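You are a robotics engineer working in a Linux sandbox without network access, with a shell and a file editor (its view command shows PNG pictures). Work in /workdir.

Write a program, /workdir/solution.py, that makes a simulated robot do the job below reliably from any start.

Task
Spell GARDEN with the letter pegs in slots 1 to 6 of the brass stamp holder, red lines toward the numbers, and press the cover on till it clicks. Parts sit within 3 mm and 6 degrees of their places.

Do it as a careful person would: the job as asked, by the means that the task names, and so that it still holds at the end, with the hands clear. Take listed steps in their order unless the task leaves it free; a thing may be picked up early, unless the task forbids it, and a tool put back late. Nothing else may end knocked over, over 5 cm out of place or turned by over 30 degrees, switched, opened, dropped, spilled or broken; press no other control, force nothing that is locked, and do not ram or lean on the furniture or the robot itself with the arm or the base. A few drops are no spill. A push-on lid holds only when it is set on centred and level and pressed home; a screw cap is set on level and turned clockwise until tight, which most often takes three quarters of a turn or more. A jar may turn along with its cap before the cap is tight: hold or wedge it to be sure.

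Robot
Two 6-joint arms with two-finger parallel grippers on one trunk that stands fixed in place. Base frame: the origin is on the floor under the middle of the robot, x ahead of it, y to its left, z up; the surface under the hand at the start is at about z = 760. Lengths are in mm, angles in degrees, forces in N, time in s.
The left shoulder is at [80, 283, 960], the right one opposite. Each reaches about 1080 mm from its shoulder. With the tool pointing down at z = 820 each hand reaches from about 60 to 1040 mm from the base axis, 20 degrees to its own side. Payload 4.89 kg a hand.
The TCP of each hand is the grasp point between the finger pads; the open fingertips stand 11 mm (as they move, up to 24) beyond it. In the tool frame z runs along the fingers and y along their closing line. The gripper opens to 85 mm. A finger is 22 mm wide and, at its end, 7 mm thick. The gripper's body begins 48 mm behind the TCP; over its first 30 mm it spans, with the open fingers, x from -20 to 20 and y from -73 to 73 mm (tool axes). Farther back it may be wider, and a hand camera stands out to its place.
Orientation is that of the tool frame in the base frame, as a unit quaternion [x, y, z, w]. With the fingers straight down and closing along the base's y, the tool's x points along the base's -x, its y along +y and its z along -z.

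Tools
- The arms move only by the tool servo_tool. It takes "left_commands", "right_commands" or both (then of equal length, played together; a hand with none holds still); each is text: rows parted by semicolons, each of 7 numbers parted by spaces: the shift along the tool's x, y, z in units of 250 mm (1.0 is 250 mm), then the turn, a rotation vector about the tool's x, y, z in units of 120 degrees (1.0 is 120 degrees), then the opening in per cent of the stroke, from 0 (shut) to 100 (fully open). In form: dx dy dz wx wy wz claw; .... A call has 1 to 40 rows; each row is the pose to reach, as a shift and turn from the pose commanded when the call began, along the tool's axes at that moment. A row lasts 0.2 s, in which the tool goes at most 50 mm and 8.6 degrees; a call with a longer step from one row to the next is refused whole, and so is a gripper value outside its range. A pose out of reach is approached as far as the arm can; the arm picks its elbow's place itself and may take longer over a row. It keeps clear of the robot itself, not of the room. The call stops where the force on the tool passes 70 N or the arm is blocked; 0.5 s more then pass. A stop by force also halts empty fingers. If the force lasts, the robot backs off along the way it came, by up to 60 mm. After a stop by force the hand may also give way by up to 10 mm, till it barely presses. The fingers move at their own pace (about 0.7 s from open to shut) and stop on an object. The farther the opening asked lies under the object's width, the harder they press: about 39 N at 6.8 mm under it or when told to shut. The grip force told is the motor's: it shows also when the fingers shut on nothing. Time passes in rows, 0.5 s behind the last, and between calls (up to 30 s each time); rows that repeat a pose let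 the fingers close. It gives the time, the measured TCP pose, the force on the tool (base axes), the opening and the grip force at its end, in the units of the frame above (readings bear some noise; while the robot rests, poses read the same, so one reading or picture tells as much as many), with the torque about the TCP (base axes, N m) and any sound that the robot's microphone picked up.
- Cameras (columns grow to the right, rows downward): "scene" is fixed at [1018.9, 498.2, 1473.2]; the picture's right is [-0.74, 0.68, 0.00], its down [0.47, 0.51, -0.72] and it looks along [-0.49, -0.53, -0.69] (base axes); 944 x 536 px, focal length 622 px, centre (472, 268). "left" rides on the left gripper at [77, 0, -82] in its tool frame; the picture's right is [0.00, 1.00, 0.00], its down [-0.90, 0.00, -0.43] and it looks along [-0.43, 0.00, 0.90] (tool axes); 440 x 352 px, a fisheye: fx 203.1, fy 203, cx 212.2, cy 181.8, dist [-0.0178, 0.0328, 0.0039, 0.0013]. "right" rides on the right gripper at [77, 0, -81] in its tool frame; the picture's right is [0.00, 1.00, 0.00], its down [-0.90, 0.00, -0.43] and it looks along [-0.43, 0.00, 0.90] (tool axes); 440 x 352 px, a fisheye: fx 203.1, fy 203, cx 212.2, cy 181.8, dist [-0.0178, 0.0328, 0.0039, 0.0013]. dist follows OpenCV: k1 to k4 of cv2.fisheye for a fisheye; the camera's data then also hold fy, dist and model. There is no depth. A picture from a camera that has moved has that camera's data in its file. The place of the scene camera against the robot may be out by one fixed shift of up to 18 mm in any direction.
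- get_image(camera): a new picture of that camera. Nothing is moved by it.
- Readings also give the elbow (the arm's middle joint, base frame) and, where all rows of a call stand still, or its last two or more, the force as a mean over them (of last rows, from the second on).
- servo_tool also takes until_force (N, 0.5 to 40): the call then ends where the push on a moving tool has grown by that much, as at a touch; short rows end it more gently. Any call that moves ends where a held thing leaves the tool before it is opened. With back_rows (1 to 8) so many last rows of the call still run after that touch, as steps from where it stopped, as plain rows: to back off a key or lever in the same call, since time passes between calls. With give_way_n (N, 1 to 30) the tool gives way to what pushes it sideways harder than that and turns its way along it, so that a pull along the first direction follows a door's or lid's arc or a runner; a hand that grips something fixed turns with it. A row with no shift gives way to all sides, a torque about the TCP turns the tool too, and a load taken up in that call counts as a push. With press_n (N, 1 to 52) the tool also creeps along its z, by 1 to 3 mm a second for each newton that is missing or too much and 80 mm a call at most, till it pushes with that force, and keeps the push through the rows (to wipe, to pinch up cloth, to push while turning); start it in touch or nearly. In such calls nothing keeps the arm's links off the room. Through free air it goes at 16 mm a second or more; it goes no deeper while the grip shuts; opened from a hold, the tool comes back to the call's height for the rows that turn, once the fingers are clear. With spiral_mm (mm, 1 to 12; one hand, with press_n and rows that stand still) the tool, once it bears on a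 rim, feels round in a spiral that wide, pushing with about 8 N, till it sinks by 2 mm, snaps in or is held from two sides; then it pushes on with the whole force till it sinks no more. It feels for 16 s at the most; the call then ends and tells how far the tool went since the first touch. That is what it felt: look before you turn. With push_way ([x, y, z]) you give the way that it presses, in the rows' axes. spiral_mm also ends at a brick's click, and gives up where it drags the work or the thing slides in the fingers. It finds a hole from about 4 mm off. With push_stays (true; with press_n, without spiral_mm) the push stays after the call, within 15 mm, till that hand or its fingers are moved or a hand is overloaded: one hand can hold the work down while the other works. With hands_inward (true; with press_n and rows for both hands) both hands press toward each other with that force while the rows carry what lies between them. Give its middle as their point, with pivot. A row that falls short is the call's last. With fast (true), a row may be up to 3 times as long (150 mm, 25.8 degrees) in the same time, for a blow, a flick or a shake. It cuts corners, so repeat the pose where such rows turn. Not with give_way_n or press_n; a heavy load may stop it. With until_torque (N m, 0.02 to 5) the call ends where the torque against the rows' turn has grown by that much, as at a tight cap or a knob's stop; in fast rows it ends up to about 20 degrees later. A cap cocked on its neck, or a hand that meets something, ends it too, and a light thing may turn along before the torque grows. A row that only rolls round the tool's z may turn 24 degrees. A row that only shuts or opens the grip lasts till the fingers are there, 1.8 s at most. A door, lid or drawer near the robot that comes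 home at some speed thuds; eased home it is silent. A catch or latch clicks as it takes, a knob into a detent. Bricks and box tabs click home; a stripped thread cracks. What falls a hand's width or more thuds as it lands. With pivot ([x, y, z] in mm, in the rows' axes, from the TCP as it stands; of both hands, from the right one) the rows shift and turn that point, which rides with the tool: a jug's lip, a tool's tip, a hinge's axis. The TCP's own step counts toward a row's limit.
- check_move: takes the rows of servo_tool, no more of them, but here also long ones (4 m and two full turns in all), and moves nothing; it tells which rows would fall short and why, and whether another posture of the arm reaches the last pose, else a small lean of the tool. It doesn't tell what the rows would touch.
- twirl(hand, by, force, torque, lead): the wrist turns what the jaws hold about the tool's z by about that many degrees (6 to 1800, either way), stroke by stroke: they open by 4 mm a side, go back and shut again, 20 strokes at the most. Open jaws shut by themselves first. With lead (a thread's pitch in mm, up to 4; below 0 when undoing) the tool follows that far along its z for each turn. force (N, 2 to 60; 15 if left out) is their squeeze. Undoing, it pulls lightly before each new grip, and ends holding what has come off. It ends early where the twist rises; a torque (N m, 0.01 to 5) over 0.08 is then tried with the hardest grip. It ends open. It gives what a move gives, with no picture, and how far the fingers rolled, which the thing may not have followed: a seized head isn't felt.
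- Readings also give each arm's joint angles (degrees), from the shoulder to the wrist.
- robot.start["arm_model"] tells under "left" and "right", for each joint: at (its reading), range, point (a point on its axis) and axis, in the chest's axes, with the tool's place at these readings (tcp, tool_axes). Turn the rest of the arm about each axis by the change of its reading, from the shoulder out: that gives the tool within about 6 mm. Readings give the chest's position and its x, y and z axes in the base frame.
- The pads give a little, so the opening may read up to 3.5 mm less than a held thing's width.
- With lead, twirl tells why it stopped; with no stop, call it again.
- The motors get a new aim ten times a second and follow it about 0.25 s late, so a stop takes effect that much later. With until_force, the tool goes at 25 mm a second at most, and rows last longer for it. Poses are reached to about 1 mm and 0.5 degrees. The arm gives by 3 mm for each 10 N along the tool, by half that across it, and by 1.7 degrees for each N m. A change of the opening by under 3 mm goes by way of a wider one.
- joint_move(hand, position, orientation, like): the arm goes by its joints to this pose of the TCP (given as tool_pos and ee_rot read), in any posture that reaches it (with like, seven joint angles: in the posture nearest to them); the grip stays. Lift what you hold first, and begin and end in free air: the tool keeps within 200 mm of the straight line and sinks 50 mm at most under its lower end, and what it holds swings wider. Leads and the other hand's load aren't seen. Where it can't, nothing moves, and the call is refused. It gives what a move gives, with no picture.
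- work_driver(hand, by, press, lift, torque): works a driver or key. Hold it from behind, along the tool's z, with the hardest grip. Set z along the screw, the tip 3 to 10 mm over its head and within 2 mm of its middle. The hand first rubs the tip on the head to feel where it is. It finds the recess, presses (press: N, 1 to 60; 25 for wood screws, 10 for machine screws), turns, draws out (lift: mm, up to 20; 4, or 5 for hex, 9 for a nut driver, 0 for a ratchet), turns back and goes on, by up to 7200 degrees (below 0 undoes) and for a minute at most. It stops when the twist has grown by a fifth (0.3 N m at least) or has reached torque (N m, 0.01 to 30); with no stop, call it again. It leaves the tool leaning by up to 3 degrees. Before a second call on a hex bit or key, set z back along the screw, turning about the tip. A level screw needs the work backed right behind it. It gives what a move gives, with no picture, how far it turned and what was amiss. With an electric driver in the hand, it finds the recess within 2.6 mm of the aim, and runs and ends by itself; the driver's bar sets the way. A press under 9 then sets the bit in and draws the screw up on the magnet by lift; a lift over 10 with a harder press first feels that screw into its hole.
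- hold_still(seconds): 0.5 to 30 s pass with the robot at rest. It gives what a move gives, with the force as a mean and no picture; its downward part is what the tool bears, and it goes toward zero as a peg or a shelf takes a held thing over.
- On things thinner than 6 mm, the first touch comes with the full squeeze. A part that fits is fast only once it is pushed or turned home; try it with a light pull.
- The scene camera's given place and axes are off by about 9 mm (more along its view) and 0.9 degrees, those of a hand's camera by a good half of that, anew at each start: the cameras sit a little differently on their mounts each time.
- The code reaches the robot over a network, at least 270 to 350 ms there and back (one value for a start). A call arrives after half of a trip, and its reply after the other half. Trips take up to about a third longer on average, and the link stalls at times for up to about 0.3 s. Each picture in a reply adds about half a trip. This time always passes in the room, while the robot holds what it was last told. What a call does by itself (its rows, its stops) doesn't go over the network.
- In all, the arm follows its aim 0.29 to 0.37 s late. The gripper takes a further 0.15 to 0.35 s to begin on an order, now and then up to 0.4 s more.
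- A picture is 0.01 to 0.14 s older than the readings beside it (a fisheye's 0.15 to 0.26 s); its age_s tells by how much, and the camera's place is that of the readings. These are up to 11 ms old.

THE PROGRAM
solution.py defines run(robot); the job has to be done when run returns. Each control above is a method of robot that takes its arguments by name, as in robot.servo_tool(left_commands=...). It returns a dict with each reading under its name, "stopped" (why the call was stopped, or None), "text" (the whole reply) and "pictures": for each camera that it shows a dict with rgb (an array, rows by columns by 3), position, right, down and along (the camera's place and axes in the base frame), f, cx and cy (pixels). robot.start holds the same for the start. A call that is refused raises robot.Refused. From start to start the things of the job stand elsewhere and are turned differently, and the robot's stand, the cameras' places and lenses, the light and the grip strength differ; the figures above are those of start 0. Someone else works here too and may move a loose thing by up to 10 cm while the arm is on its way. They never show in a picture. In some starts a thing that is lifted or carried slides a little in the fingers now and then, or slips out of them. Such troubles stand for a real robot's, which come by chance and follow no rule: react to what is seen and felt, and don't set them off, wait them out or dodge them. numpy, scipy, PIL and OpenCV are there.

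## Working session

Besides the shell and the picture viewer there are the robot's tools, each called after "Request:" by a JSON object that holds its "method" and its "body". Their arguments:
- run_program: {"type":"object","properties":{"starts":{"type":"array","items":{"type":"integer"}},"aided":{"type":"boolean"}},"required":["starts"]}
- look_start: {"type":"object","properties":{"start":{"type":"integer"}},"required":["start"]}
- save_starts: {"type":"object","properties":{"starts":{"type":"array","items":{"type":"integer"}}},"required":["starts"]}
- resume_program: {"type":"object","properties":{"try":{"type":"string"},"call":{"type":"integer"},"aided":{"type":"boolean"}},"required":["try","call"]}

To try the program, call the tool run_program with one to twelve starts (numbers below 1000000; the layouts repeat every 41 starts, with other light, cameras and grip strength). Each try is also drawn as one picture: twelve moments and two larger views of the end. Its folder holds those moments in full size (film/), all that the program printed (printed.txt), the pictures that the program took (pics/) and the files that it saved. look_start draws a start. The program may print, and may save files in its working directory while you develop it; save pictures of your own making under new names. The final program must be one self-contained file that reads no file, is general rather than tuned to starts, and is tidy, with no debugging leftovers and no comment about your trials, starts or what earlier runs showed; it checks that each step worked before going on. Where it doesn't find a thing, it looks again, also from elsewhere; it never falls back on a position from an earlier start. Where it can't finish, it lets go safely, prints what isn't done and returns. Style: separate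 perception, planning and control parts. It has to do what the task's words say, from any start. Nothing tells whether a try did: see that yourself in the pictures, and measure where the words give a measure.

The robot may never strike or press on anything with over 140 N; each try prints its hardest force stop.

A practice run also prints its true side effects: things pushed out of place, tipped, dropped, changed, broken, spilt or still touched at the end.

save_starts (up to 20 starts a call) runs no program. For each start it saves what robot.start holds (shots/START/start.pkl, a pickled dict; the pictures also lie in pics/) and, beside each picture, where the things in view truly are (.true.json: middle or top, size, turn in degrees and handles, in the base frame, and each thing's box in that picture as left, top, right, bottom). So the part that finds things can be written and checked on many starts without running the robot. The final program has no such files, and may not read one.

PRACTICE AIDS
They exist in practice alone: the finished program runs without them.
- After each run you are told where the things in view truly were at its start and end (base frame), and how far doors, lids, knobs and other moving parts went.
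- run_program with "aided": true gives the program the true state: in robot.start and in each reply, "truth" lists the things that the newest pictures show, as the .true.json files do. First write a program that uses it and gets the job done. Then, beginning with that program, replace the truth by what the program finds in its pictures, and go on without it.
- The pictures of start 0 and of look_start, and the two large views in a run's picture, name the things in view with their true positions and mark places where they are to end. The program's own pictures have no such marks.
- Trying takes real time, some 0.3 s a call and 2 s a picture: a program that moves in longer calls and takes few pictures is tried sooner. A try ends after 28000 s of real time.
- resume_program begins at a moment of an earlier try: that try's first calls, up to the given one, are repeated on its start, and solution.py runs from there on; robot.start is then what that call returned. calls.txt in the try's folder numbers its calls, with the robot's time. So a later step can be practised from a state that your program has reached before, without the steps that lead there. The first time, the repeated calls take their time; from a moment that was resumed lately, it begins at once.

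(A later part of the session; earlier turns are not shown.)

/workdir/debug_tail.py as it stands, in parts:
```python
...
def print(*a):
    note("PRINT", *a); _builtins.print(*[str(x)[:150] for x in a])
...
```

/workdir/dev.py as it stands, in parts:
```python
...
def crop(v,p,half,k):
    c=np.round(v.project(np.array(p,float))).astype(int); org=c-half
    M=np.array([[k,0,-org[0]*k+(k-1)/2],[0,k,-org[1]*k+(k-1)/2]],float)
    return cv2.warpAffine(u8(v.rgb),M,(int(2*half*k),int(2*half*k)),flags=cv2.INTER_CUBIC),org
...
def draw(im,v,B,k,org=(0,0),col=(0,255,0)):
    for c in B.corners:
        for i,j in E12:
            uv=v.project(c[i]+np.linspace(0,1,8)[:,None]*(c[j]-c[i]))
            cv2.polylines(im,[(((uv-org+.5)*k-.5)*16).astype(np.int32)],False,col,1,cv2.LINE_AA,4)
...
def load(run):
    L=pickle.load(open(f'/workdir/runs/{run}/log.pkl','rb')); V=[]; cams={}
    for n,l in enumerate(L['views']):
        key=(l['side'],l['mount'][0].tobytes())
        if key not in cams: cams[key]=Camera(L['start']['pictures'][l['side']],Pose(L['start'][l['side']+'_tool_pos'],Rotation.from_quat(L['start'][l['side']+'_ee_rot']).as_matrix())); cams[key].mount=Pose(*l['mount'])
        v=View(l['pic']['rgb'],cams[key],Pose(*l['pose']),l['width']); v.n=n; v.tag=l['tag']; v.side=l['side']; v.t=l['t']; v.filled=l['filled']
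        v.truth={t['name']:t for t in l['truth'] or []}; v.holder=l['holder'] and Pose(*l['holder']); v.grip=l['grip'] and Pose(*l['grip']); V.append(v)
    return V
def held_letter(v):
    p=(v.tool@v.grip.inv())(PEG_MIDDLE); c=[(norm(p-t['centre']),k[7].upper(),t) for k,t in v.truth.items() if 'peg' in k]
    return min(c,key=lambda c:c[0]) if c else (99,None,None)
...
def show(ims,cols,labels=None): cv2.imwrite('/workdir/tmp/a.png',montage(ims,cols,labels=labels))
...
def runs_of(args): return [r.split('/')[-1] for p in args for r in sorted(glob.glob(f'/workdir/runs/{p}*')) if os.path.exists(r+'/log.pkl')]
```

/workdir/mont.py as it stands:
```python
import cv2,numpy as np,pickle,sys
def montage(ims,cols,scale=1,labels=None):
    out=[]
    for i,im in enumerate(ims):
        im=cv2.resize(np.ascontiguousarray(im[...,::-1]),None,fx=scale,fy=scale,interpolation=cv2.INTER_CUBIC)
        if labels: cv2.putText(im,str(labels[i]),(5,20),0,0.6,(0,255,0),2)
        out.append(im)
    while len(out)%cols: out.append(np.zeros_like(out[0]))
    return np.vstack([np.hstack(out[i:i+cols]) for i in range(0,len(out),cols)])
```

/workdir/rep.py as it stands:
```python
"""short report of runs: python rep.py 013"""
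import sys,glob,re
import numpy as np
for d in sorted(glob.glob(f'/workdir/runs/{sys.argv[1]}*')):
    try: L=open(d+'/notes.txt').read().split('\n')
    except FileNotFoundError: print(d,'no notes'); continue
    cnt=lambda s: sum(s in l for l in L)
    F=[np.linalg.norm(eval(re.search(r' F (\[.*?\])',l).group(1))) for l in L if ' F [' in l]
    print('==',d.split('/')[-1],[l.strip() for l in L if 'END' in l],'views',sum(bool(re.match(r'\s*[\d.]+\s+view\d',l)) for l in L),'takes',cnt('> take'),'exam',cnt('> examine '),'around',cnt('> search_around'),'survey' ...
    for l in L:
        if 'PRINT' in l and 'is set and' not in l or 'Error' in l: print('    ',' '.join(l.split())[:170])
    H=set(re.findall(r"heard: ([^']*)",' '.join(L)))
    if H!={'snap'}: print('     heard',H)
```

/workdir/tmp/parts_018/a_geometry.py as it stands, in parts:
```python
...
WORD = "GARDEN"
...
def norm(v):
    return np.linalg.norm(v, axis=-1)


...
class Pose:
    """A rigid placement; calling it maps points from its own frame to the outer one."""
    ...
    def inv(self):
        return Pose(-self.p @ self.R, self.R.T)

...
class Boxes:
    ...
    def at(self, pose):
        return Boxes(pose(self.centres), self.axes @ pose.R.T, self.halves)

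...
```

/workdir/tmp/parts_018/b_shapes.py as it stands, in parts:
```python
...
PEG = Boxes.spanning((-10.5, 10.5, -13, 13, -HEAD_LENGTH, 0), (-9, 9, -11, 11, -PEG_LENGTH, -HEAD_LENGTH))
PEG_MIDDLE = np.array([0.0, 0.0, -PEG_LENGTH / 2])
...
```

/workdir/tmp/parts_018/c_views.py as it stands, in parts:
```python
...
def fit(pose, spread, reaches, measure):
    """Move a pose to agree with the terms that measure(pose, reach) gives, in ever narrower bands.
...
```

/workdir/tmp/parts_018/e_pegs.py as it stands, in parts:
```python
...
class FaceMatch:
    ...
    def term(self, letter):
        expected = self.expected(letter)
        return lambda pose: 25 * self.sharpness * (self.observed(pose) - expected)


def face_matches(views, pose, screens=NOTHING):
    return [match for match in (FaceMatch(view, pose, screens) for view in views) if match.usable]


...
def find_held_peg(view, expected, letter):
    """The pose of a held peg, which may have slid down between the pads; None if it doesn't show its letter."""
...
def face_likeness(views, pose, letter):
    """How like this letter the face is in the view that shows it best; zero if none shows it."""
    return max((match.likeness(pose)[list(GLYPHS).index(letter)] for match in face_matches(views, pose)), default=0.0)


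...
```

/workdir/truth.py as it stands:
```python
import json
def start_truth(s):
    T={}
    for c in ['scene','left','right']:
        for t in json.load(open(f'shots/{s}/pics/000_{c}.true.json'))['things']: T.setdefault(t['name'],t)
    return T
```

Request:
{"method": "run_program", "body": {"starts": [46,42,44,48,56,57,58,59,60,61,62,64], "aided": true}}

```text
start 46: the program ran to its end; ended at 609 s after 244 calls; force stops 0; side effects: none; picture: runs/019_start46/film.png
truly, at the start (base frame, mm): stamp holder middle [626.0, 80.0, 777.0], turned -168.0 degrees; letter g peg middle [730.0, 366.0, 786.0], turned -154.0 degrees; letter a peg middle [629.0, 289.0, 786.0], turned 95.0 degrees; letter r peg middle [610.0, -156.0, 786.0], turned -142.0 degrees; letter d peg middle [508.0, 163.0, 773.0], turned 164.0 degrees; letter e peg middle [632.0, 381.0, 786.0], turned -5.0 degrees; letter n peg middle [523.0, -118.0, 786.0], turned 3.0 degrees; clear cover middle [643.0, -272.0, 789.0], turned 94.0 degrees; letter b peg middle [554.0, -212.0, 786.0], turned 106.0 degrees; second letter board middle [607.0, -200.0, 764.0], turned -77.0 degrees; letter t peg middle [625.0, 339.0, 786.0], turned -11.0 degrees; letter s peg middle [685.0, 300.0, 786.0], turned 170.0 degrees; square acrylic block middle [802.0, -122.0, 770.0], turned -77.0 degrees; long lettering stamp middle [802.0, -122.0, 764.0], turned 103.0 degrees; first letter board middle [628.0, 307.0, 764.0], turned -95.0 degrees; ink pad lid middle [864.0, -228.0, 766.0], turned -4.0 degrees
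truly, at the end (base frame, mm): stamp holder middle [626.0, 80.0, 777.0], turned -168.0 degrees; letter g peg middle [681.0, 88.0, 779.0], turned -168.0 degrees; letter a peg middle [659.0, 84.0, 779.0], turned -168.0 degrees; letter r peg middle [637.0, 79.0, 779.0], turned -168.0 degrees; letter d peg middle [616.0, 75.0, 779.0], turned -168.0 degrees; letter e peg middle [594.0, 70.0, 779.0], turned -168.0 degrees; letter n peg middle [573.0, 66.0, 779.0], turned -168.0 degrees; clear cover middle [609.0, -10.0, 776.0], turned 32.0 degrees; letter t peg middle [625.0, 339.0, 786.0], turned -11.0 degrees; first letter board middle [628.0, 307.0, 764.0], turned -95.0 degrees; letter s peg middle [685.0, 300.0, 786.0], turned 170.0 degrees; white tag middle [790.0, -560.0, 760.0], turned -96.0 degrees; letter b peg middle [554.0, -212.0, 786.0], turned 106.0 degrees; second letter board middle [607.0, -199.0, 764.0], turned -77.0 degrees; heat tool switch middle [910.0, -571.0, 820.0], slid to 0.0 (shut 0.0, open 12.0)
truly, parts that move: heat tool switch slides from 0 (shut) to 12 (open) mm: 0 at the start, 0 to 0 on the way, 0 at the end
set_letter: the peg sits badly in the fingers
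set_letter: the peg sits badly in the fingers
set_letter: the peg sits badly in the fingers
set_cover: the right hand lost what it held
set_cover: the cover lies where no hand can take it
set_cover: the cover lies where no hand can take it
set_cover: the cover lies where no hand can take it
set_cover: the cover lies where no hand can take it
Not done: the cover is not on

start 42: the program ran to its end; ended at 480 s after 193 calls; force stops 0; side effects: none; picture: runs/019_start42/film.png
truly, at the start (base frame, mm): stamp holder middle [626.0, 8.0, 777.0], turned 173.0 degrees; letter g peg middle [587.0, 297.0, 786.0], turned 111.0 degrees; letter a peg middle [548.0, 264.0, 786.0], turned -88.0 degrees; letter r peg middle [537.0, -250.0, 786.0], turned -9.0 degrees; letter d peg middle [551.0, 146.0, 786.0], turned 0.0 degrees; letter e peg middle [677.0, 303.0, 786.0], turned 103.0 degrees; letter n peg middle [725.0, -266.0, 786.0], turned -143.0 degrees; clear cover middle [597.0, -353.0, 789.0], turned 156.0 degrees; letter b peg middle [575.0, -240.0, 786.0], turned 93.0 degrees; second letter board middle [630.0, -240.0, 764.0], turned -90.0 degrees; letter t peg middle [621.0, 234.0, 786.0], turned -1.0 degrees; first letter board middle [628.0, 203.0, 764.0], turned -85.0 degrees; letter s peg middle [686.0, 205.0, 786.0], turned 180.0 degrees; square acrylic block middle [802.0, -172.0, 770.0], turned -77.0 degrees; long lettering stamp middle [802.0, -172.0, 764.0], turned 103.0 degrees; ink pad lid middle [864.0, -278.0, 766.0], turned -4.0 degrees
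truly, at the end (base frame, mm): stamp holder middle [628.0, 6.0, 777.0], turned 172.0 degrees; letter g peg middle [682.0, -4.0, 779.0], turned 172.0 degrees; letter a peg middle [660.0, -1.0, 779.0], turned 172.0 degrees; letter r peg middle [639.0, 2.0, 779.0], turned 172.0 degrees; letter d peg middle [617.0, 5.0, 779.0], turned 172.0 degrees; letter e peg middle [595.0, 8.0, 779.0], turned 172.0 degrees; letter n peg middle [574.0, 11.0, 779.0], turned 172.0 degrees; clear cover middle [628.0, 3.0, 805.0], turned 172.0 degrees; letter b peg middle [575.0, -240.0, 786.0], turned 93.0 degrees; white tag middle [790.0, -610.0, 760.0], turned -96.0 degrees; letter t peg middle [621.0, 234.0, 786.0], turned -1.0 degrees; second letter board middle [630.0, -240.0, 764.0], turned -90.0 degrees; first letter board middle [628.0, 203.0, 764.0], turned -85.0 degrees; letter s peg middle [686.0, 205.0, 786.0], turned 180.0 degrees; heat tool switch middle [910.0, -621.0, 820.0], slid to 0.0 (shut 0.0, open 12.0)
truly, parts that move: heat tool switch slides from 0 (shut) to 12 (open) mm: 0 at the start, 0 to 0 on the way, 0 at the end
set_cover: the cover does not click
GARDEN is set and the cover has clicked on.

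start 44: the program ran to its end; ended at 827 s after 320 calls; force stops 0; side effects: none; picture: runs/019_start44/film.png
truly, at the start (base frame, mm): stamp holder middle [629.0, 54.0, 777.0], turned -80.0 degrees; letter g peg middle [577.0, 248.0, 786.0], turned -176.0 degrees; letter a peg middle [731.0, 224.0, 786.0], turned 60.0 degrees; letter r peg middle [752.0, -248.0, 770.0], turned 2.0 degrees; letter d peg middle [603.0, 365.0, 786.0], turned 86.0 degrees; letter e peg middle [516.0, 159.0, 778.0], turned -150.0 degrees; letter n peg middle [589.0, -313.0, 770.0], turned 68.0 degrees; clear cover middle [629.0, -75.0, 793.0], turned 0.0 degrees; letter b peg middle [559.0, -159.0, 786.0], turned 85.0 degrees; second letter board middle [613.0, -167.0, 764.0], turned -98.0 degrees; letter t peg middle [623.0, 317.0, 786.0], turned -1.0 degrees; letter s peg middle [689.0, 289.0, 786.0], turned -180.0 degrees; square acrylic block middle [802.0, -122.0, 770.0], turned -77.0 degrees; long lettering stamp middle [802.0, -122.0, 764.0], turned 103.0 degrees; first letter board middle [631.0, 285.0, 764.0], turned -85.0 degrees; ink pad lid middle [864.0, -228.0, 766.0], turned -4.0 degrees
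truly, at the end (base frame, mm): stamp holder middle [629.0, 54.0, 777.0], turned -80.0 degrees; letter g peg middle [622.0, 109.0, 779.0], turned -80.0 degrees; letter a peg middle [626.0, 87.0, 779.0], turned -81.0 degrees; letter r peg middle [630.0, 66.0, 779.0], turned -79.0 degrees; letter d peg middle [634.0, 44.0, 779.0], turned -80.0 degrees; letter e peg middle [638.0, 23.0, 779.0], turned -80.0 degrees; letter n peg middle [642.0, 1.0, 779.0], turned -80.0 degrees; clear cover middle [632.0, 55.0, 805.0], turned -80.0 degrees; letter t peg middle [623.0, 317.0, 786.0], turned -1.0 degrees; first letter board middle [631.0, 285.0, 764.0], turned -85.0 degrees; letter s peg middle [689.0, 289.0, 786.0], turned -180.0 degrees; white tag middle [790.0, -560.0, 760.0], turned -96.0 degrees; letter b peg middle [559.0, -159.0, 786.0], turned 85.0 degrees; second letter board middle [613.0, -167.0, 764.0], turned -98.0 degrees
truly, parts that move: heat tool switch slides from 0 (shut) to 12 (open) mm: 0 at the start, 0 to 0 on the way, 0 at the end
set_letter: the peg is not where it was
set_letter: the peg is not where it was
set_letter: the peg is not where it was
set_letter: the peg is not where it was
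set_letter: the peg is not where it was
GARDEN is set and the cover has clicked on.

start 48: the program ran to its end; ended at 591 s after 251 calls; force stops 0; side effects: none; picture: runs/019_start48/film.png
truly, at the start (base frame, mm): stamp holder middle [683.0, -79.0, 777.0], turned 52.0 degrees; letter g peg middle [616.0, 246.0, 786.0], turned 17.0 degrees; letter a peg middle [753.0, 97.0, 786.0], turned -122.0 degrees; letter r peg middle [575.0, -250.0, 786.0], turned 30.0 degrees; letter d peg middle [615.0, 122.0, 786.0], turned -143.0 degrees; letter e peg middle [794.0, 213.0, 786.0], turned -27.0 degrees; letter n peg middle [766.0, -337.0, 786.0], turned -34.0 degrees; clear cover middle [720.0, -299.0, 793.0], turned -89.0 degrees; letter t peg middle [690.0, 195.0, 786.0], turned -10.0 degrees; letter b peg middle [620.0, -301.0, 786.0], turned 94.0 degrees; first letter board middle [693.0, 163.0, 764.0], turned -94.0 degrees; second letter board middle [675.0, -299.0, 764.0], turned -89.0 degrees; letter s peg middle [750.0, 156.0, 786.0], turned 171.0 degrees; square acrylic block middle [852.0, -222.0, 770.0], turned -77.0 degrees; long lettering stamp middle [852.0, -222.0, 764.0], turned 103.0 degrees; ink pad lid middle [914.0, -328.0, 766.0], turned -4.0 degrees
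truly, at the end (base frame, mm): stamp holder middle [683.0, -79.0, 777.0], turned 52.0 degrees; letter g peg middle [647.0, -121.0, 779.0], turned 53.0 degrees; letter a peg middle [661.0, -104.0, 779.0], turned 52.0 degrees; letter r peg middle [674.0, -86.0, 779.0], turned 53.0 degrees; letter d peg middle [688.0, -69.0, 779.0], turned 52.0 degrees; letter e peg middle [701.0, -51.0, 779.0], turned 52.0 degrees; letter n peg middle [714.0, -34.0, 779.0], turned 52.0 degrees; clear cover middle [681.0, -77.0, 805.0], turned -128.0 degrees; letter b peg middle [620.0, -301.0, 786.0], turned 94.0 degrees; second letter board middle [675.0, -299.0, 764.0], turned -89.0 degrees; white tag middle [840.0, -660.0, 760.0], turned -96.0 degrees; letter t peg middle [690.0, 195.0, 786.0], turned -10.0 degrees
set_letter: the peg sits badly in the fingers
set_letter: the peg sits badly in the fingers
set_letter: the peg sits badly in the fingers
set_letter: the peg sits badly in the fingers
set_letter: the peg sits badly in the fingers
set_letter: the peg sits badly in the fingers
set_letter: the peg sits badly in the fingers
set_letter: the peg sits badly in the fingers
GARDEN is set and the cover has clicked on.

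start 56: the program ran to its end; ended at 670 s after 251 calls; force stops 0; side effects: none; picture: runs/019_start56/film.png
truly, at the start (base frame, mm): stamp holder middle [625.0, 8.0, 777.0], turned -165.0 degrees; letter g peg middle [610.0, 205.0, 786.0], turned 59.0 degrees; letter a peg middle [537.0, 204.0, 786.0], turned -106.0 degrees; letter r peg middle [593.0, -53.0, 770.0], turned -64.0 degrees; letter d peg middle [554.0, 341.0, 786.0], turned 111.0 degrees; letter e peg middle [665.0, 378.0, 786.0], turned -95.0 degrees; letter n peg middle [671.0, -50.0, 770.0], turned 100.0 degrees; clear cover middle [652.0, -304.0, 789.0], turned -61.0 degrees; letter b peg middle [562.0, -186.0, 786.0], turned 91.0 degrees; second letter board middle [617.0, -188.0, 764.0], turned -92.0 degrees; letter t peg middle [595.0, 313.0, 786.0], turned -4.0 degrees; letter s peg middle [659.0, 281.0, 786.0], turned 177.0 degrees; first letter board middle [601.0, 281.0, 764.0], turned -88.0 degrees; square acrylic block middle [802.0, -122.0, 770.0], turned -77.0 degrees; long lettering stamp middle [802.0, -122.0, 764.0], turned 103.0 degrees; ink pad lid middle [864.0, -228.0, 766.0], turned -4.0 degrees
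truly, at the end (base frame, mm): stamp holder middle [624.0, 8.0, 777.0], turned -165.0 degrees; letter g peg middle [678.0, 19.0, 779.0], turned -165.0 degrees; letter a peg middle [656.0, 14.0, 779.0], turned -165.0 degrees; letter r peg middle [635.0, 8.0, 779.0], turned -165.0 degrees; letter d peg middle [614.0, 2.0, 779.0], turned -165.0 degrees; letter e peg middle [593.0, -4.0, 779.0], turned -165.0 degrees; letter n peg middle [571.0, -9.0, 779.0], turned -165.0 degrees; clear cover middle [625.0, 5.0, 805.0], turned 15.0 degrees; letter t peg middle [595.0, 313.0, 786.0], turned -4.0 degrees; first letter board middle [601.0, 281.0, 764.0], turned -88.0 degrees; letter s peg middle [659.0, 281.0, 786.0], turned 177.0 degrees; white tag middle [790.0, -560.0, 760.0], turned -96.0 degrees; letter b peg middle [562.0, -186.0, 786.0], turned 91.0 degrees; second letter board middle [617.0, -188.0, 764.0], turned -92.0 degrees; heat tool switch middle [910.0, -571.0, 820.0], slid to 0.0 (shut 0.0, open 12.0)
truly, parts that move: heat tool switch slides from 0 (shut) to 12 (open) mm: 0 at the start, 0 to 0 on the way, 0 at the end
set_letter: the fingers closed on nothing
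GARDEN is set and the cover has clicked on.

start 57: the program ran to its end; ended at 724 s after 287 calls; force stops 0; side effects: none; picture: runs/019_start57/film.png
truly, at the start (base frame, mm): stamp holder middle [654.0, 22.0, 777.0], turned 166.0 degrees; letter g peg middle [518.0, 106.0, 786.0], turned -95.0 degrees; letter a peg middle [701.0, 285.0, 786.0], turned -88.0 degrees; letter r peg middle [566.0, -287.0, 786.0], turned 34.0 degrees; letter d peg middle [594.0, 341.0, 770.0], turned 118.0 degrees; letter e peg middle [664.0, 155.0, 786.0], turned -100.0 degrees; letter n peg middle [596.0, -388.0, 773.0], turned 175.0 degrees; clear cover middle [519.0, -188.0, 789.0], turned -90.0 degrees; letter t peg middle [607.0, 240.0, 786.0], turned -4.0 degrees; letter b peg middle [568.0, -240.0, 786.0], turned 90.0 degrees; letter s peg middle [671.0, 208.0, 786.0], turned 177.0 degrees; first letter board middle [613.0, 208.0, 764.0], turned -88.0 degrees; second letter board middle [623.0, -243.0, 764.0], turned -93.0 degrees; square acrylic block middle [802.0, -172.0, 770.0], turned -77.0 degrees; long lettering stamp middle [802.0, -172.0, 764.0], turned 103.0 degrees; ink pad lid middle [864.0, -278.0, 766.0], turned -4.0 degrees
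truly, at the end (base frame, mm): stamp holder middle [581.0, -14.0, 777.0], turned 168.0 degrees; letter g peg middle [635.0, -28.0, 779.0], turned 168.0 degrees; letter a peg middle [613.0, -24.0, 779.0], turned 168.0 degrees; letter r peg middle [591.0, -19.0, 779.0], turned 168.0 degrees; letter d peg middle [570.0, -15.0, 779.0], turned 168.0 degrees; letter e peg middle [548.0, -10.0, 779.0], turned 168.0 degrees; letter n peg middle [526.0, -6.0, 779.0], turned 168.0 degrees; clear cover middle [580.0, -17.0, 805.0], turned -12.0 degrees; letter b peg middle [568.0, -240.0, 786.0], turned 90.0 degrees; letter t peg middle [607.0, 240.0, 786.0], turned -4.0 degrees; white tag middle [790.0, -610.0, 760.0], turned -96.0 degrees; second letter board middle [623.0, -243.0, 764.0], turned -93.0 degrees; first letter board middle [613.0, 208.0, 764.0], turned -88.0 degrees; letter s peg middle [671.0, 208.0, 786.0], turned 177.0 degrees
truly, parts that move: heat tool switch slides from 0 (shut) to 12 (open) mm: 0 at the start, 0 to 0 on the way, 0 at the end
set_letter: the left hand lost what it held
set_letter: the left hand lost what it held
GARDEN is set and the cover has clicked on.

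start 58: the program ran to its end; ended at 539 s after 209 calls; force stops 0; side effects: none; picture: runs/019_start58/film.png
truly, at the start (base frame, mm): stamp holder middle [703.0, 95.0, 777.0], turned 132.0 degrees; letter g peg middle [618.0, 392.0, 786.0], turned -5.0 degrees; letter a peg middle [756.0, 263.0, 786.0], turned 87.0 degrees; letter r peg middle [799.0, -233.0, 773.0], turned 97.0 degrees; letter d peg middle [676.0, 259.0, 786.0], turned -33.0 degrees; letter e peg middle [628.0, 434.0, 786.0], turned 130.0 degrees; letter n peg middle [646.0, -243.0, 786.0], turned 74.0 degrees; clear cover middle [699.0, -164.0, 793.0], turned -90.0 degrees; letter b peg middle [599.0, -164.0, 786.0], turned 93.0 degrees; letter t peg middle [673.0, 367.0, 786.0], turned -18.0 degrees; second letter board middle [654.0, -164.0, 764.0], turned -90.0 degrees; letter s peg middle [728.0, 320.0, 786.0], turned 163.0 degrees; first letter board middle [671.0, 334.0, 764.0], turned -102.0 degrees
truly, at the end (base frame, mm): stamp holder middle [703.0, 95.0, 777.0], turned 132.0 degrees; letter g peg middle [738.0, 52.0, 779.0], turned 132.0 degrees; letter a peg middle [723.0, 69.0, 779.0], turned 132.0 degrees; letter r peg middle [709.0, 84.0, 779.0], turned 133.0 degrees; letter d peg middle [694.0, 101.0, 779.0], turned 133.0 degrees; letter e peg middle [679.0, 117.0, 779.0], turned 132.0 degrees; letter n peg middle [664.0, 133.0, 779.0], turned 132.0 degrees; clear cover middle [701.0, 93.0, 805.0], turned -48.0 degrees; letter t peg middle [673.0, 367.0, 786.0], turned -18.0 degrees; first letter board middle [671.0, 334.0, 764.0], turned -102.0 degrees; letter s peg middle [728.0, 320.0, 786.0], turned 163.0 degrees; white tag middle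 [840.0, -510.0, 760.0], turned -96.0 degrees; letter b peg middle [599.0, -164.0, 786.0], turned 93.0 degrees
truly, parts that move: heat tool switch slides from 0 (shut) to 12 (open) mm: 0 at the start, 0 to 0 on the way, 0 at the end
GARDEN is set and the cover has clicked on.

start 59: the program ran to its end; ended at 515 s after 204 calls; force stops 0; side effects: none; picture: runs/019_start59/film.png
truly, at the start (base frame, mm): stamp holder middle [681.0, 131.0, 777.0], turned 156.0 degrees; letter g peg middle [683.0, 369.0, 786.0], turned -2.0 degrees; letter a peg middle [754.0, 360.0, 786.0], turned 65.0 degrees; letter r peg middle [651.0, 68.0, 773.0], turned -2.0 degrees; letter d peg middle [584.0, 362.0, 786.0], turned 28.0 degrees; letter e peg middle [783.0, 262.0, 778.0], turned 41.0 degrees; letter n peg middle [704.0, -14.0, 786.0], turned -67.0 degrees; clear cover middle [716.0, -203.0, 789.0], turned -107.0 degrees; letter b peg middle [610.0, -89.0, 786.0], turned 91.0 degrees; letter t peg middle [660.0, 441.0, 786.0], turned -10.0 degrees; second letter board middle [665.0, -91.0, 764.0], turned -92.0 degrees; first letter board middle [663.0, 409.0, 764.0], turned -94.0 degrees; letter s peg middle [721.0, 403.0, 786.0], turned 171.0 degrees; square acrylic block middle [852.0, -22.0, 770.0], turned -77.0 degrees; long lettering stamp middle [852.0, -22.0, 764.0], turned 103.0 degrees; ink pad lid middle [914.0, -128.0, 766.0], turned -4.0 degrees
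truly, at the end (base frame, mm): stamp holder middle [681.0, 131.0, 777.0], turned 156.0 degrees; letter g peg middle [731.0, 106.0, 779.0], turned 156.0 degrees; letter a peg middle [710.0, 115.0, 779.0], turned 156.0 degrees; letter r peg middle [690.0, 124.0, 779.0], turned 156.0 degrees; letter d peg middle [670.0, 133.0, 779.0], turned 156.0 degrees; letter e peg middle [650.0, 142.0, 779.0], turned 156.0 degrees; letter n peg middle [629.0, 150.0, 779.0], turned 156.0 degrees; clear cover middle [680.0, 128.0, 805.0], turned -24.0 degrees; letter t peg middle [660.0, 441.0, 786.0], turned -10.0 degrees; first letter board middle [663.0, 409.0, 764.0], turned -94.0 degrees; letter s peg middle [721.0, 403.0, 786.0], turned 171.0 degrees; white tag middle [840.0, -460.0, 760.0], turned -96.0 degrees
truly, parts that move: heat tool switch slides from 0 (shut) to 12 (open) mm: 0 at the start, 0 to 0 on the way, 0 at the end
set_letter: the peg is not where it was
GARDEN is set and the cover has clicked on.

start 60: the program ran to its end; ended at 519 s after 204 calls; force stops 0; side effects: none; picture: runs/019_start60/film.png
truly, at the start (base frame, mm): stamp holder middle [650.0, -58.0, 777.0], turned -21.0 degrees; letter g peg middle [624.0, 84.0, 770.0], turned -86.0 degrees; letter a peg middle [574.0, 59.0, 778.0], turned 88.0 degrees; letter r peg middle [609.0, -192.0, 786.0], turned -132.0 degrees; letter d peg middle [560.0, 213.0, 786.0], turned -111.0 degrees; letter e peg middle [633.0, 47.0, 778.0], turned -172.0 degrees; letter n peg middle [702.0, -191.0, 786.0], turned -158.0 degrees; clear cover middle [745.0, -359.0, 789.0], turned 155.0 degrees; letter t peg middle [628.0, 244.0, 786.0], turned -16.0 degrees; letter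 b peg middle [575.0, -290.0, 786.0], turned 93.0 degrees; letter s peg middle [684.0, 199.0, 786.0], turned 165.0 degrees; second letter board middle [630.0, -290.0, 764.0], turned -90.0 degrees; square acrylic block middle [802.0, -222.0, 770.0], turned -77.0 degrees; long lettering stamp middle [802.0, -222.0, 764.0], turned 103.0 degrees; first letter board middle [627.0, 211.0, 764.0], turned -100.0 degrees; ink pad lid middle [864.0, -328.0, 766.0], turned -4.0 degrees
truly, at the end (base frame, mm): stamp holder middle [650.0, -60.0, 777.0], turned -22.0 degrees; letter g peg middle [600.0, -37.0, 779.0], turned -22.0 degrees; letter a peg middle [621.0, -45.0, 779.0], turned -22.0 degrees; letter r peg middle [641.0, -53.0, 779.0], turned -22.0 degrees; letter d peg middle [661.0, -62.0, 779.0], turned -22.0 degrees; letter e peg middle [681.0, -70.0, 779.0], turned -22.0 degrees; letter n peg middle [702.0, -78.0, 779.0], turned -22.0 degrees; clear cover middle [651.0, -58.0, 805.0], turned 158.0 degrees; letter b peg middle [575.0, -290.0, 786.0], turned 93.0 degrees; second letter board middle [630.0, -290.0, 764.0], turned -90.0 degrees; letter t peg middle [628.0, 244.0, 786.0], turned -16.0 degrees; white tag middle [790.0, -660.0, 760.0], turned -96.0 degrees; first letter board middle [627.0, 211.0, 764.0], turned -100.0 degrees; letter s peg middle [684.0, 199.0, 786.0], turned 165.0 degrees
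GARDEN is set and the cover has clicked on.

start 61: the program ran to its end; ended at 522 s after 213 calls; force stops 0; side effects: none; picture: runs/019_start61/film.png
truly, at the start (base frame, mm): stamp holder middle [700.0, -75.0, 777.0], turned -89.0 degrees; letter g peg middle [730.0, 178.0, 770.0], turned 176.0 degrees; letter a peg middle [696.0, 74.0, 786.0], turned 165.0 degrees; letter r peg middle [585.0, -182.0, 778.0], turned -173.0 degrees; letter d peg middle [605.0, 252.0, 786.0], turned -111.0 degrees; letter e peg middle [645.0, 296.0, 773.0], turned 20.0 degrees; letter n peg middle [607.0, -305.0, 786.0], turned 177.0 degrees; clear cover middle [654.0, -328.0, 793.0], turned -81.0 degrees; letter b peg middle [555.0, -343.0, 786.0], turned 102.0 degrees; second letter board middle [610.0, -335.0, 764.0], turned -81.0 degrees; letter t peg middle [603.0, 184.0, 786.0], turned -11.0 degrees; letter s peg middle [662.0, 145.0, 786.0], turned 170.0 degrees; first letter board middle [605.0, 152.0, 764.0], turned -95.0 degrees; square acrylic block middle [802.0, -222.0, 770.0], turned -77.0 degrees; long lettering stamp middle [802.0, -222.0, 764.0], turned 103.0 degrees; ink pad lid middle [864.0, -328.0, 766.0], turned -4.0 degrees
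truly, at the end (base frame, mm): stamp holder middle [700.0, -75.0, 777.0], turned -89.0 degrees; letter g peg middle [702.0, -20.0, 779.0], turned -89.0 degrees; letter a peg middle [702.0, -42.0, 779.0], turned -89.0 degrees; letter r peg middle [703.0, -64.0, 779.0], turned -90.0 degrees; letter d peg middle [703.0, -86.0, 779.0], turned -89.0 degrees; letter e peg middle [703.0, -108.0, 779.0], turned -89.0 degrees; letter n peg middle [703.0, -130.0, 779.0], turned -89.0 degrees; clear cover middle [703.0, -75.0, 805.0], turned -89.0 degrees; letter b peg middle [555.0, -343.0, 786.0], turned 102.0 degrees; second letter board middle [610.0, -335.0, 764.0], turned -81.0 degrees; white tag middle [790.0, -660.0, 760.0], turned -96.0 degrees; letter t peg middle [603.0, 184.0, 786.0], turned -11.0 degrees; first letter board middle [605.0, 152.0, 764.0], turned -95.0 degrees
GARDEN is set and the cover has clicked on.

start 62: the program ran to its end; ended at 628 s after 239 calls; force stops 0; side effects: none; picture: runs/019_start62/film.png
truly, at the start (base frame, mm): stamp holder middle [632.0, 7.0, 777.0], turned -179.0 degrees; letter g peg middle [481.0, 311.0, 770.0], turned -178.0 degrees; letter a peg middle [722.0, 394.0, 773.0], turned -7.0 degrees; letter r peg middle [756.0, -226.0, 773.0], turned -90.0 degrees; letter d peg middle [537.0, 190.0, 786.0], turned 156.0 degrees; letter e peg middle [663.0, 192.0, 786.0], turned 179.0 degrees; letter n peg middle [591.0, -274.0, 786.0], turned 7.0 degrees; clear cover middle [650.0, -142.0, 789.0], turned 99.0 degrees; letter b peg middle [557.0, -175.0, 786.0], turned 91.0 degrees; second letter board middle [612.0, -177.0, 764.0], turned -92.0 degrees; letter t peg middle [618.0,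 300.0, 786.0], turned -16.0 degrees; letter s peg middle [674.0, 256.0, 786.0], turned 165.0 degrees; first letter board middle [618.0, 268.0, 764.0], turned -100.0 degrees; square acrylic block middle [802.0, -122.0, 770.0], turned -77.0 degrees; long lettering stamp middle [802.0, -122.0, 764.0], turned 103.0 degrees; ink pad lid middle [864.0, -228.0, 766.0], turned -4.0 degrees
truly, at the end (base frame, mm): stamp holder middle [632.0, 8.0, 777.0], turned -179.0 degrees; letter g peg middle [686.0, 5.0, 779.0], turned -179.0 degrees; letter a peg middle [664.0, 5.0, 779.0], turned -179.0 degrees; letter r peg middle [642.0, 5.0, 779.0], turned -179.0 degrees; letter d peg middle [620.0, 4.0, 779.0], turned -179.0 degrees; letter e peg middle [598.0, 4.0, 779.0], turned -179.0 degrees; letter n peg middle [576.0, 4.0, 779.0], turned -179.0 degrees; clear cover middle [632.0, 5.0, 805.0], turned -179.0 degrees; letter t peg middle [618.0, 300.0, 786.0], turned -16.0 degrees; first letter board middle [618.0, 268.0, 764.0], turned -100.0 degrees; white tag middle [790.0, -560.0, 760.0], turned -96.0 degrees; letter s peg middle [674.0, 256.0, 786.0], turned 165.0 degrees; letter b peg middle [557.0, -175.0, 786.0], turned 91.0 degrees; second letter board middle [612.0, -177.0, 764.0], turned -92.0 degrees; heat tool switch middle [910.0, -571.0, 820.0], slid to 0.0 (shut 0.0, open 12.0)
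truly, parts that move: heat tool switch slides from 0 (shut) to 12 (open) mm: 0 at the start, 0 to 0 on the way, 0 at the end
set_letter: the peg is not as it was read
GARDEN is set and the cover has clicked on.

start 64: the program ran to its end; ended at 664 s after 261 calls; force stops 0; side effects: none; picture: runs/019_start64/film.png
truly, at the start (base frame, mm): stamp holder middle [655.0, -46.0, 777.0], turned -62.0 degrees; letter g peg middle [709.0, 154.0, 786.0], turned -130.0 degrees; letter a peg middle [546.0, 136.0, 786.0], turned -121.0 degrees; letter r peg middle [533.0, -242.0, 786.0], turned -30.0 degrees; letter d peg middle [743.0, 172.0, 778.0], turned 118.0 degrees; letter e peg middle [566.0, 281.0, 786.0], turned -111.0 degrees; letter n peg middle [481.0, -381.0, 773.0], turned 153.0 degrees; clear cover middle [698.0, -387.0, 789.0], turned -10.0 degrees; letter b peg middle [575.0, -290.0, 786.0], turned 93.0 degrees; letter t peg middle [622.0, 246.0, 786.0], turned -8.0 degrees; second letter board middle [630.0, -290.0, 764.0], turned -90.0 degrees; letter s peg middle [684.0, 210.0, 786.0], turned 173.0 degrees; first letter board middle [626.0, 214.0, 764.0], turned -92.0 degrees; square acrylic block middle [802.0, -222.0, 770.0], turned -77.0 degrees; long lettering stamp middle [802.0, -222.0, 764.0], turned 103.0 degrees
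truly, at the end (base frame, mm): stamp holder middle [655.0, -46.0, 777.0], turned -62.0 degrees; letter g peg middle [632.0, 4.0, 779.0], turned -61.0 degrees; letter a peg middle [642.0, -16.0, 779.0], turned -62.0 degrees; letter r peg middle [653.0, -35.0, 779.0], turned -62.0 degrees; letter d peg middle [663.0, -54.0, 779.0], turned -62.0 degrees; letter e peg middle [673.0, -73.0, 779.0], turned -61.0 degrees; letter n peg middle [684.0, -93.0, 779.0], turned -62.0 degrees; clear cover middle [658.0, -45.0, 805.0], turned -62.0 degrees; letter b peg middle [575.0, -290.0, 786.0], turned 93.0 degrees; second letter board middle [630.0, -290.0, 764.0], turned -90.0 degrees; letter t peg middle [622.0, 246.0, 786.0], turned -8.0 degrees; first letter board middle [626.0, 214.0, 764.0], turned -92.0 degrees; letter s peg middle [684.0, 210.0, 786.0], turned 173.0 degrees
truly, parts that move: blocks drawer slides from 0 (shut) to 125 (open) mm: 0 at the start, 0 to 0 on the way, 0 at the end
set_letter: the peg is not where it was
set_letter: the left hand lost what it held
set_letter: the peg is not where it was
GARDEN is set and the cover has clicked on.
```

```bash
cd /workdir && python rep.py 019 | cut -c1-170; grep -B14 -A45 "lost what it held" runs/019_start46/notes.txt | cut -c1-210
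```

```text
== 019_start42 ['480.3  END real 495 cpu 41'] views 65 takes 8 exam 0 around 1 survey 0 spiral 2 maxF 5
     386.1 PRINT set_cover: the cover does not click
== 019_start44 ['826.4  END real 784 cpu 58'] views 111 takes 10 exam 11 around 5 survey 0 spiral 0 maxF 7
     328.3 PRINT set_letter: the peg is not where it was
     374.7 PRINT set_letter: the peg is not where it was
     420.9 PRINT set_letter: the peg is not where it was
     467.4 PRINT set_letter: the peg is not where it was
     514.1 PRINT set_letter: the peg is not where it was
== 019_start46 ['609.0  END real 584 cpu 56'] views 82 takes 12 exam 1 around 1 survey 0 spiral 0 maxF 4
     365.5 PRINT set_letter: the peg sits badly in the fingers
     391.4 PRINT set_letter: the peg sits badly in the fingers
     418.5 PRINT set_letter: the peg sits badly in the fingers
     501.7 PRINT set_cover: the right hand lost what it held
     541.1 PRINT set_cover: the cover lies where no hand can take it
     561.1 PRINT set_cover: the cover lies where no hand can take it
     581.3 PRINT set_cover: the cover lies where no hand can take it
     601.0 PRINT set_cover: the cover lies where no hand can take it
     609.0 PRINT Not done: the cover is not on
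     heard set()
== 019_start48 ['590.7  END real 573 cpu 37'] views 73 takes 15 exam 0 around 0 survey 0 spiral 0 maxF 15
     330.3 PRINT set_letter: the peg sits badly in the fingers
     353.8 PRINT set_letter: the peg sits badly in the fingers
     377.0 PRINT set_letter: the peg sits badly in the fingers
     400.1 PRINT set_letter: the peg sits badly in the fingers
     423.2 PRINT set_letter: the peg sits badly in the fingers
     457.1 PRINT set_letter: the peg sits badly in the fingers
     480.3 PRINT set_letter: the peg sits badly in the fingers
     503.5 PRINT set_letter: the peg sits badly in the fingers
== 019_start56 ['669.6  END real 675 cpu 53'] views 85 takes 12 exam 7 around 1 survey 0 spiral 2 maxF 4
     486.5 PRINT set_letter: the fingers closed on nothing
== 019_start57 ['724.1  END real 683 cpu 52'] views 96 takes 13 exam 7 around 2 survey 0 spiral 1 maxF 3
     173.2 PRINT set_letter: the left hand lost what it held
     389.3 PRINT set_letter: the left hand lost what it held
== 019_start58 ['538.5  END real 521 cpu 33'] views 67 takes 10 exam 3 around 0 survey 0 spiral 0 maxF 3
== 019_start59 ['514.7  END real 507 cpu 38'] views 65 takes 9 exam 1 around 1 survey 0 spiral 0 maxF 18
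     168.2 PRINT set_letter: the peg is not where it was
== 019_start60 ['518.6  END real 536 cpu 36'] views 69 takes 9 exam 4 around 0 survey 0 spiral 2 maxF 13
== 019_start61 ['522.0  END real 528 cpu 36'] views 69 takes 10 exam 4 around 0 survey 0 spiral 0 maxF 5
== 019_start62 ['627.8  END real 589 cpu 39'] views 76 takes 11 exam 6 around 0 survey 0 spiral 0 maxF 8
     441.8 PRINT set_letter: the peg is not as it was read
== 019_start64 ['663.8  END real 668 cpu 48'] views 87 takes 12 exam 6 around 3 survey 0 spiral 0 maxF 15
     159.2 PRINT set_letter: the peg is not where it was
     249.8 PRINT set_letter: the left hand lost what it held
     569.9 PRINT set_letter: the peg is not where it was
 474.6    view63 right set_cover/examine_cover/look [ 659.1 -299.   852.3]
 479.5    view64 right set_cover/examine_cover/look [ 638.8 -278.5  875.3]
 484.2    view65 right set_cover/examine_cover/look [ 666.3 -248.6  853.6]
 484.2    < find_cover <[ 642.48 -271.26  788.13] yaw 93.6 z[ 0.   -0.04  1.  ]> cpu 2.9
 484.2   > pick_cover [Pickup(right w24 open 36 cost 2.1 <[ 0.    0.   31.13] yaw 90.0 z[ 0.  0. -1.]>)]
 492.2    view66 right persist/set_cover/pick_cover [ 644.  -274.2  844.7]
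 492.2    > take [right <[ 643.59 -273.    819.2 ] yaw -176.9 z[-0.    0.05 -1.  ]>]
 495.7       . right 10 {'until_force': 4} [ 643.8 -272.9  820.1] err [0.21 0.1  0.9 ] F [0.3, -0.7, -0.2] M [0.02, -0.02, 0.0] w 40.0 0.1 []
 497.2       . right 1 {} [ 643.8 -272.8  820.3] err [0.11 0.15 0.65] F [-0.3, 0.8, 0.8] M [0.03, -0.02, -0.02] w 23.9 23.5 []
 497.2   < pick_cover right cpu 0.1
 497.2   > press_on [right <[ 0.  0. 24.] yaw 180.0 z[0. 0. 1.]>]
 497.2    > fit_in [right <[ 0.  0. 24.] yaw 180.0 z[0. 0. 1.]> 15.00]
 501.7         TRUE clear cover [609.0, -10.0, 776.0] yaw 32.0 tilt 103 [754.0, 799.0]
 501.7       . right 19 {} [628.2  62.  891.3] err [  0.94 -14.74  -0.46] F [-0.2, -0.4, -0.8] M [0.0, -0.02, 0.03] w 12.0 0.0 ['stopped in row 19 (right hand): the held thing left the tool; the commanded pose 
 501.7  PRINT set_cover: the right hand lost what it held
 501.7  > search_around [[628.2  62.  891.3]]
 509.8   view67 left search_around/overviews/look [624.2   1.3 923.8]
 512.5   view68 left search_around/overviews/look [746.9  69.7 928.7]
 515.0   view69 left search_around/overviews/look [623.3 129.2 927.4]
 515.0    < letters_seated {0: np.float64(0.2375342300592191), 1: np.float64(0.2729562356167496), 2: np.float64(0.19242822779615523), 3: np.float64(0.26245337422710374), 4: np.float64(0.14135038750490533), 5: n
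 515.0    < letters_seated {0: np.float64(0.1855810711329712), 1: np.float64(0.29081331581446), 2: np.float64(0.5826618940558012), 3: np.float64(0.5751711630827608), 4: np.float64(0.4864836772328333), 5: np.flo
 515.0   < find_holder None cpu 0.2
 515.0    < letters_seated {0: np.float64(0.3879656636939391), 1: np.float64(0.3846330717501598), 2: np.float64(0.36045203324956876), 3: np.float64(0.3275943880492442), 4: np.float64(0.4029377913436418), 5: np.
 515.0    < letters_seated {0: np.float64(0.9444994160280811), 1: np.float64(0.9607757517116596), 2: np.float64(0.9700249201851815), 3: np.float64(0.9749782623817449), 4: np.float64(0.9808710140821028), 5: np.f
 515.0   < find_holder <[626.39  76.8  780.55] yaw -168.2 z[0. 0. 1.]> cpu 0.2
 515.0   < find_cover <[609.6  -11.21 776.25] yaw 32.1 z[-0.53  0.84 -0.13]> cpu 2.4
 515.0   < find_pegs [] cpu 4.5
 515.0  > set_cover []
 515.0   > examine_cover []
 531.1    view70 right set_cover/examine_cover/look [594.4 -40.2 839.9]
 536.2    view71 right set_cover/examine_cover/look [603.3  -8.9 861.5]
 541.1    view72 right set_cover/examine_cover/look [639.7 -22.3 837.3]
 541.1    < find_cover <[610.14 -10.66 776.6 ] yaw 32.0 z[-0.53  0.84 -0.13]> cpu 2.8
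 541.1  PRINT set_cover: the cover lies where no hand can take it
 541.1  > set_cover []
 541.1   > examine_cover []
 551.1    view73 right set_cover/examine_cover/look [596.5 -35.4 839. ]
 556.2    view74 right set_cover/examine_cover/look [603.9 -11.7 862. ]
 561.1    view75 right set_cover/examine_cover/look [641.  -21.9 840.8]
 561.1    < find_cover <[610.32 -10.72 777.04] yaw 31.8 z[-0.52  0.84 -0.15]> cpu 2.9
 561.1  PRINT set_cover: the cover lies where no hand can take it
 561.1  > set_cover []
 561.1   > examine_cover []
 571.2    view76 right set_cover/examine_cover/look [592.5 -38.9 839.2]
 576.4    view77 right set_cover/examine_cover/look [603.   -9.9 864.4]
 581.3    view78 right set_cover/examine_cover/look [641.3 -21.5 837.6]
 581.3    < find_cover <[610.05 -10.37 777.74] yaw 31.9 z[-0.52  0.84 -0.14]> cpu 2.7
 581.3  PRINT set_cover: the cover lies where no hand can take it
 581.3  > set_cover []
 581.3   > examine_cover []
 591.2    view79 right set_cover/examine_cover/look [594.5 -38.7 842.3]
 596.1    view80 right set_cover/examine_cover/look [600.9  -9.1 864.3]
 601.0    view81 right set_cover/examine_cover/look [641.1 -21.8 840.5]
 601.0    < find_cover <[610.09 -10.56 776.88] yaw 31.8 z[-0.52  0.84 -0.13]> cpu 2.7
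 601.0  PRINT set_cover: the cover lies where no hand can take it
 601.0  > restore [S]
 601.0  > restore [B]
 601.0  > restore [T]
 609.0  PRINT Not done: the cover is not on
 609.0  END real 584 cpu 56
```

View /workdir/runs/019_start46/film.png

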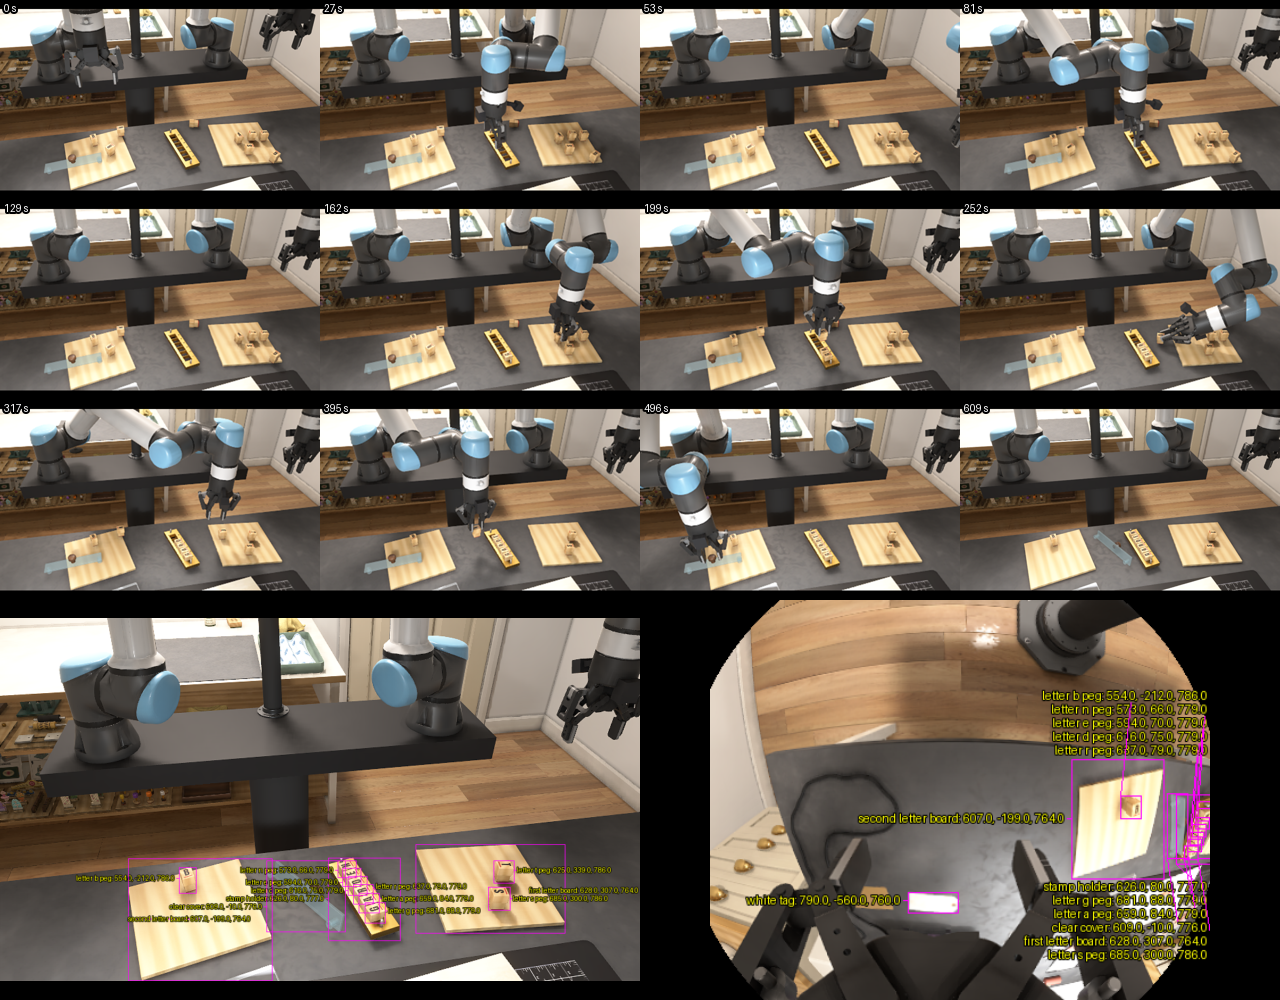

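```bash
cd /workdir && cat > t39.py <<'E'
from dev import *
ims=[];lab=[]; rows=[]
for run in runs_of(sys.argv[1:]):
    V=load(run); out=[]
    for v in V:
        if 'sight_peg' in v.tag:
            exp=v.tool@v.grip.inv(); d,L,t=held_letter(v)
            if d>15: L=WORD[min(set(range(6))-set(v.filled))]
            got=find_held_peg(v,exp,L); m=face_matches([v],exp)
            pose=got or exp
            if not got and m:
                misfit=m[0].term(L); pose=min((exp@Pose([0,0,-s]) for s in range(-5,11)),key=lambda at:norm(misfit(at))); pose=fit(pose,[0.15,0.7,2,0,0,1],range(3),lambda *_:[misfit])
            lk=face_likeness([v],pose,L); out.append('%s%.2f%s'%(L,lk,'' if got else '!'))
            if not got and len(ims)<20 and sum(l.startswith(run[-2:]) for l in lab)<6:
                im,org=crop(v,pose.p,40,4); ims.append(im.copy()); draw(im,v,PEG[:1].at(pose),4,org); ims.append(im); lab+=['%s %d %s %.2f'%(run[-2:],v.n,L,lk)]*2
                print(run,v.n,(exp.inv()@pose).p,t and (t['centre'],t['tilt']),pose(PEG_MIDDLE))
    print(run,' '.join(out))
if ims: show(ims,4,lab)
E
python t39.py 019 017
```

```text
019_start42 G0.89 G0.88 A0.87 A0.87 R0.91 R0.92 D0.88 D0.87 E0.90 E0.89 N0.87 N0.86
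019_start44 G0.95 G0.95 A0.94 A0.95 D0.96 D0.95 E0.96 E0.96 N0.97 N0.97 R0.95 R0.95
019_start46 51 [0.06 0.12 0.14] ([571.0, 66.0, 838.0], 2) [571.53  66.13 838.48]
019_start46 54 [ 0.01 -0.   -0.2 ] ([571.0, 65.0, 802.0], 0) [570.86  65.46 802.79]
019_start46 57 [-0.01 -0.07 -0.06] ([572.0, 65.0, 802.0], 0) [572.43  64.9  802.51]
019_start46 G0.97 G0.97 A0.96 A0.95 R0.93 R0.91 D0.95 D0.93 E0.94 E0.92 N0.81! N0.87 N0.81! N0.85 N0.80! N0.83 N0.85
019_start48 46 [ 0.05  0.07 -0.13] ([715.0, -33.0, 840.0], 0) [714.32 -32.83 839.73]
019_start48 48 [-0.01  0.19  0.95] ([713.0, -33.0, 839.0], 0) [712.35 -33.27 839.92]
019_start48 50 [-0.03  0.14 -0.1 ] ([716.0, -33.0, 840.0], 0) [715.95 -33.18 839.57]
019_start48 G0.87 G0.88 A0.84 A0.83 R0.93 R0.94 D0.85 D0.87 E0.86 E0.87 N0.82! N0.81! N0.74! N0.76! N0.78! N0.76! N0.78! N0.72! N0.84 N0.84
019_start56 G0.95 G0.94 A0.95 A0.92 R0.95 R0.95 D0.94 D0.92 E0.94 E0.94 N0.90 N0.89
019_start57 G0.88 G0.87 A0.87 A0.88 R0.91 R0.91 D0.91 D0.91 E0.90 E0.89 N0.91 N0.91
019_start58 G0.97 G0.97 A0.95 A0.95 R0.96 R0.96 D0.93 D0.93 E0.92 E0.93 N0.95 N0.95
019_start59 G0.97 G0.97 A0.98 A0.98 R0.97 R0.97 D0.98 D0.98 E0.97 E0.98 N0.97 N0.97
019_start60 G0.97 G0.97 A0.97 A0.96 R0.97 R0.98 D0.97 D0.98 E0.97 E0.97 N0.97 N0.98
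019_start61 G0.93 G0.94 A0.94 A0.93 R0.96 R0.95 D0.95 D0.95 E0.95 E0.95 N0.96 N0.93
019_start62 G0.94 G0.94 A0.92 A0.93 R0.95 R0.94 D0.94 D0.93 E0.95 E0.94 N0.98 N0.98
019_start64 G0.96 G0.95 A0.97 A0.97 R0.98 R0.98 D0.97 D0.97 E0.95 E0.95 N0.97 N0.97
017_start43 G0.91 G0.88 A0.93 A0.93 R0.95 R0.94 D0.93 D0.93 E0.93 E0.92 N0.91 N0.91
017_start45 G0.96 G0.96 A0.97 A0.97 R0.98 R0.98 D0.97 D0.97 E0.96 E0.95 N0.98 N0.98
017_start46 A0.96 A0.94
017_start47 G0.95 G0.94 A0.96 A0.95 R0.98 R0.98 D0.97 D0.96 E0.96 E0.97 N0.97 N0.97
017_start49 G0.96 G0.96 A0.95 A0.96 R0.95 R0.95 D0.95 D0.96 E0.95 E0.95 N0.96 N0.96
017_start51 G0.94 G0.95 A0.96 A0.96 R0.96 R0.97 D0.96 D0.96 E0.95 E0.96 N0.96 N0.97
017_start53 G0.94 G0.94 A0.92 A0.91 R0.95 R0.95 D0.95 D0.95 E0.95 E0.96 N0.94 N0.95
017_start55 G0.97 G0.97 A0.96 A0.96 R0.98 R0.98 D0.98 D0.98 E0.98 E0.98 N0.97 N0.98
```

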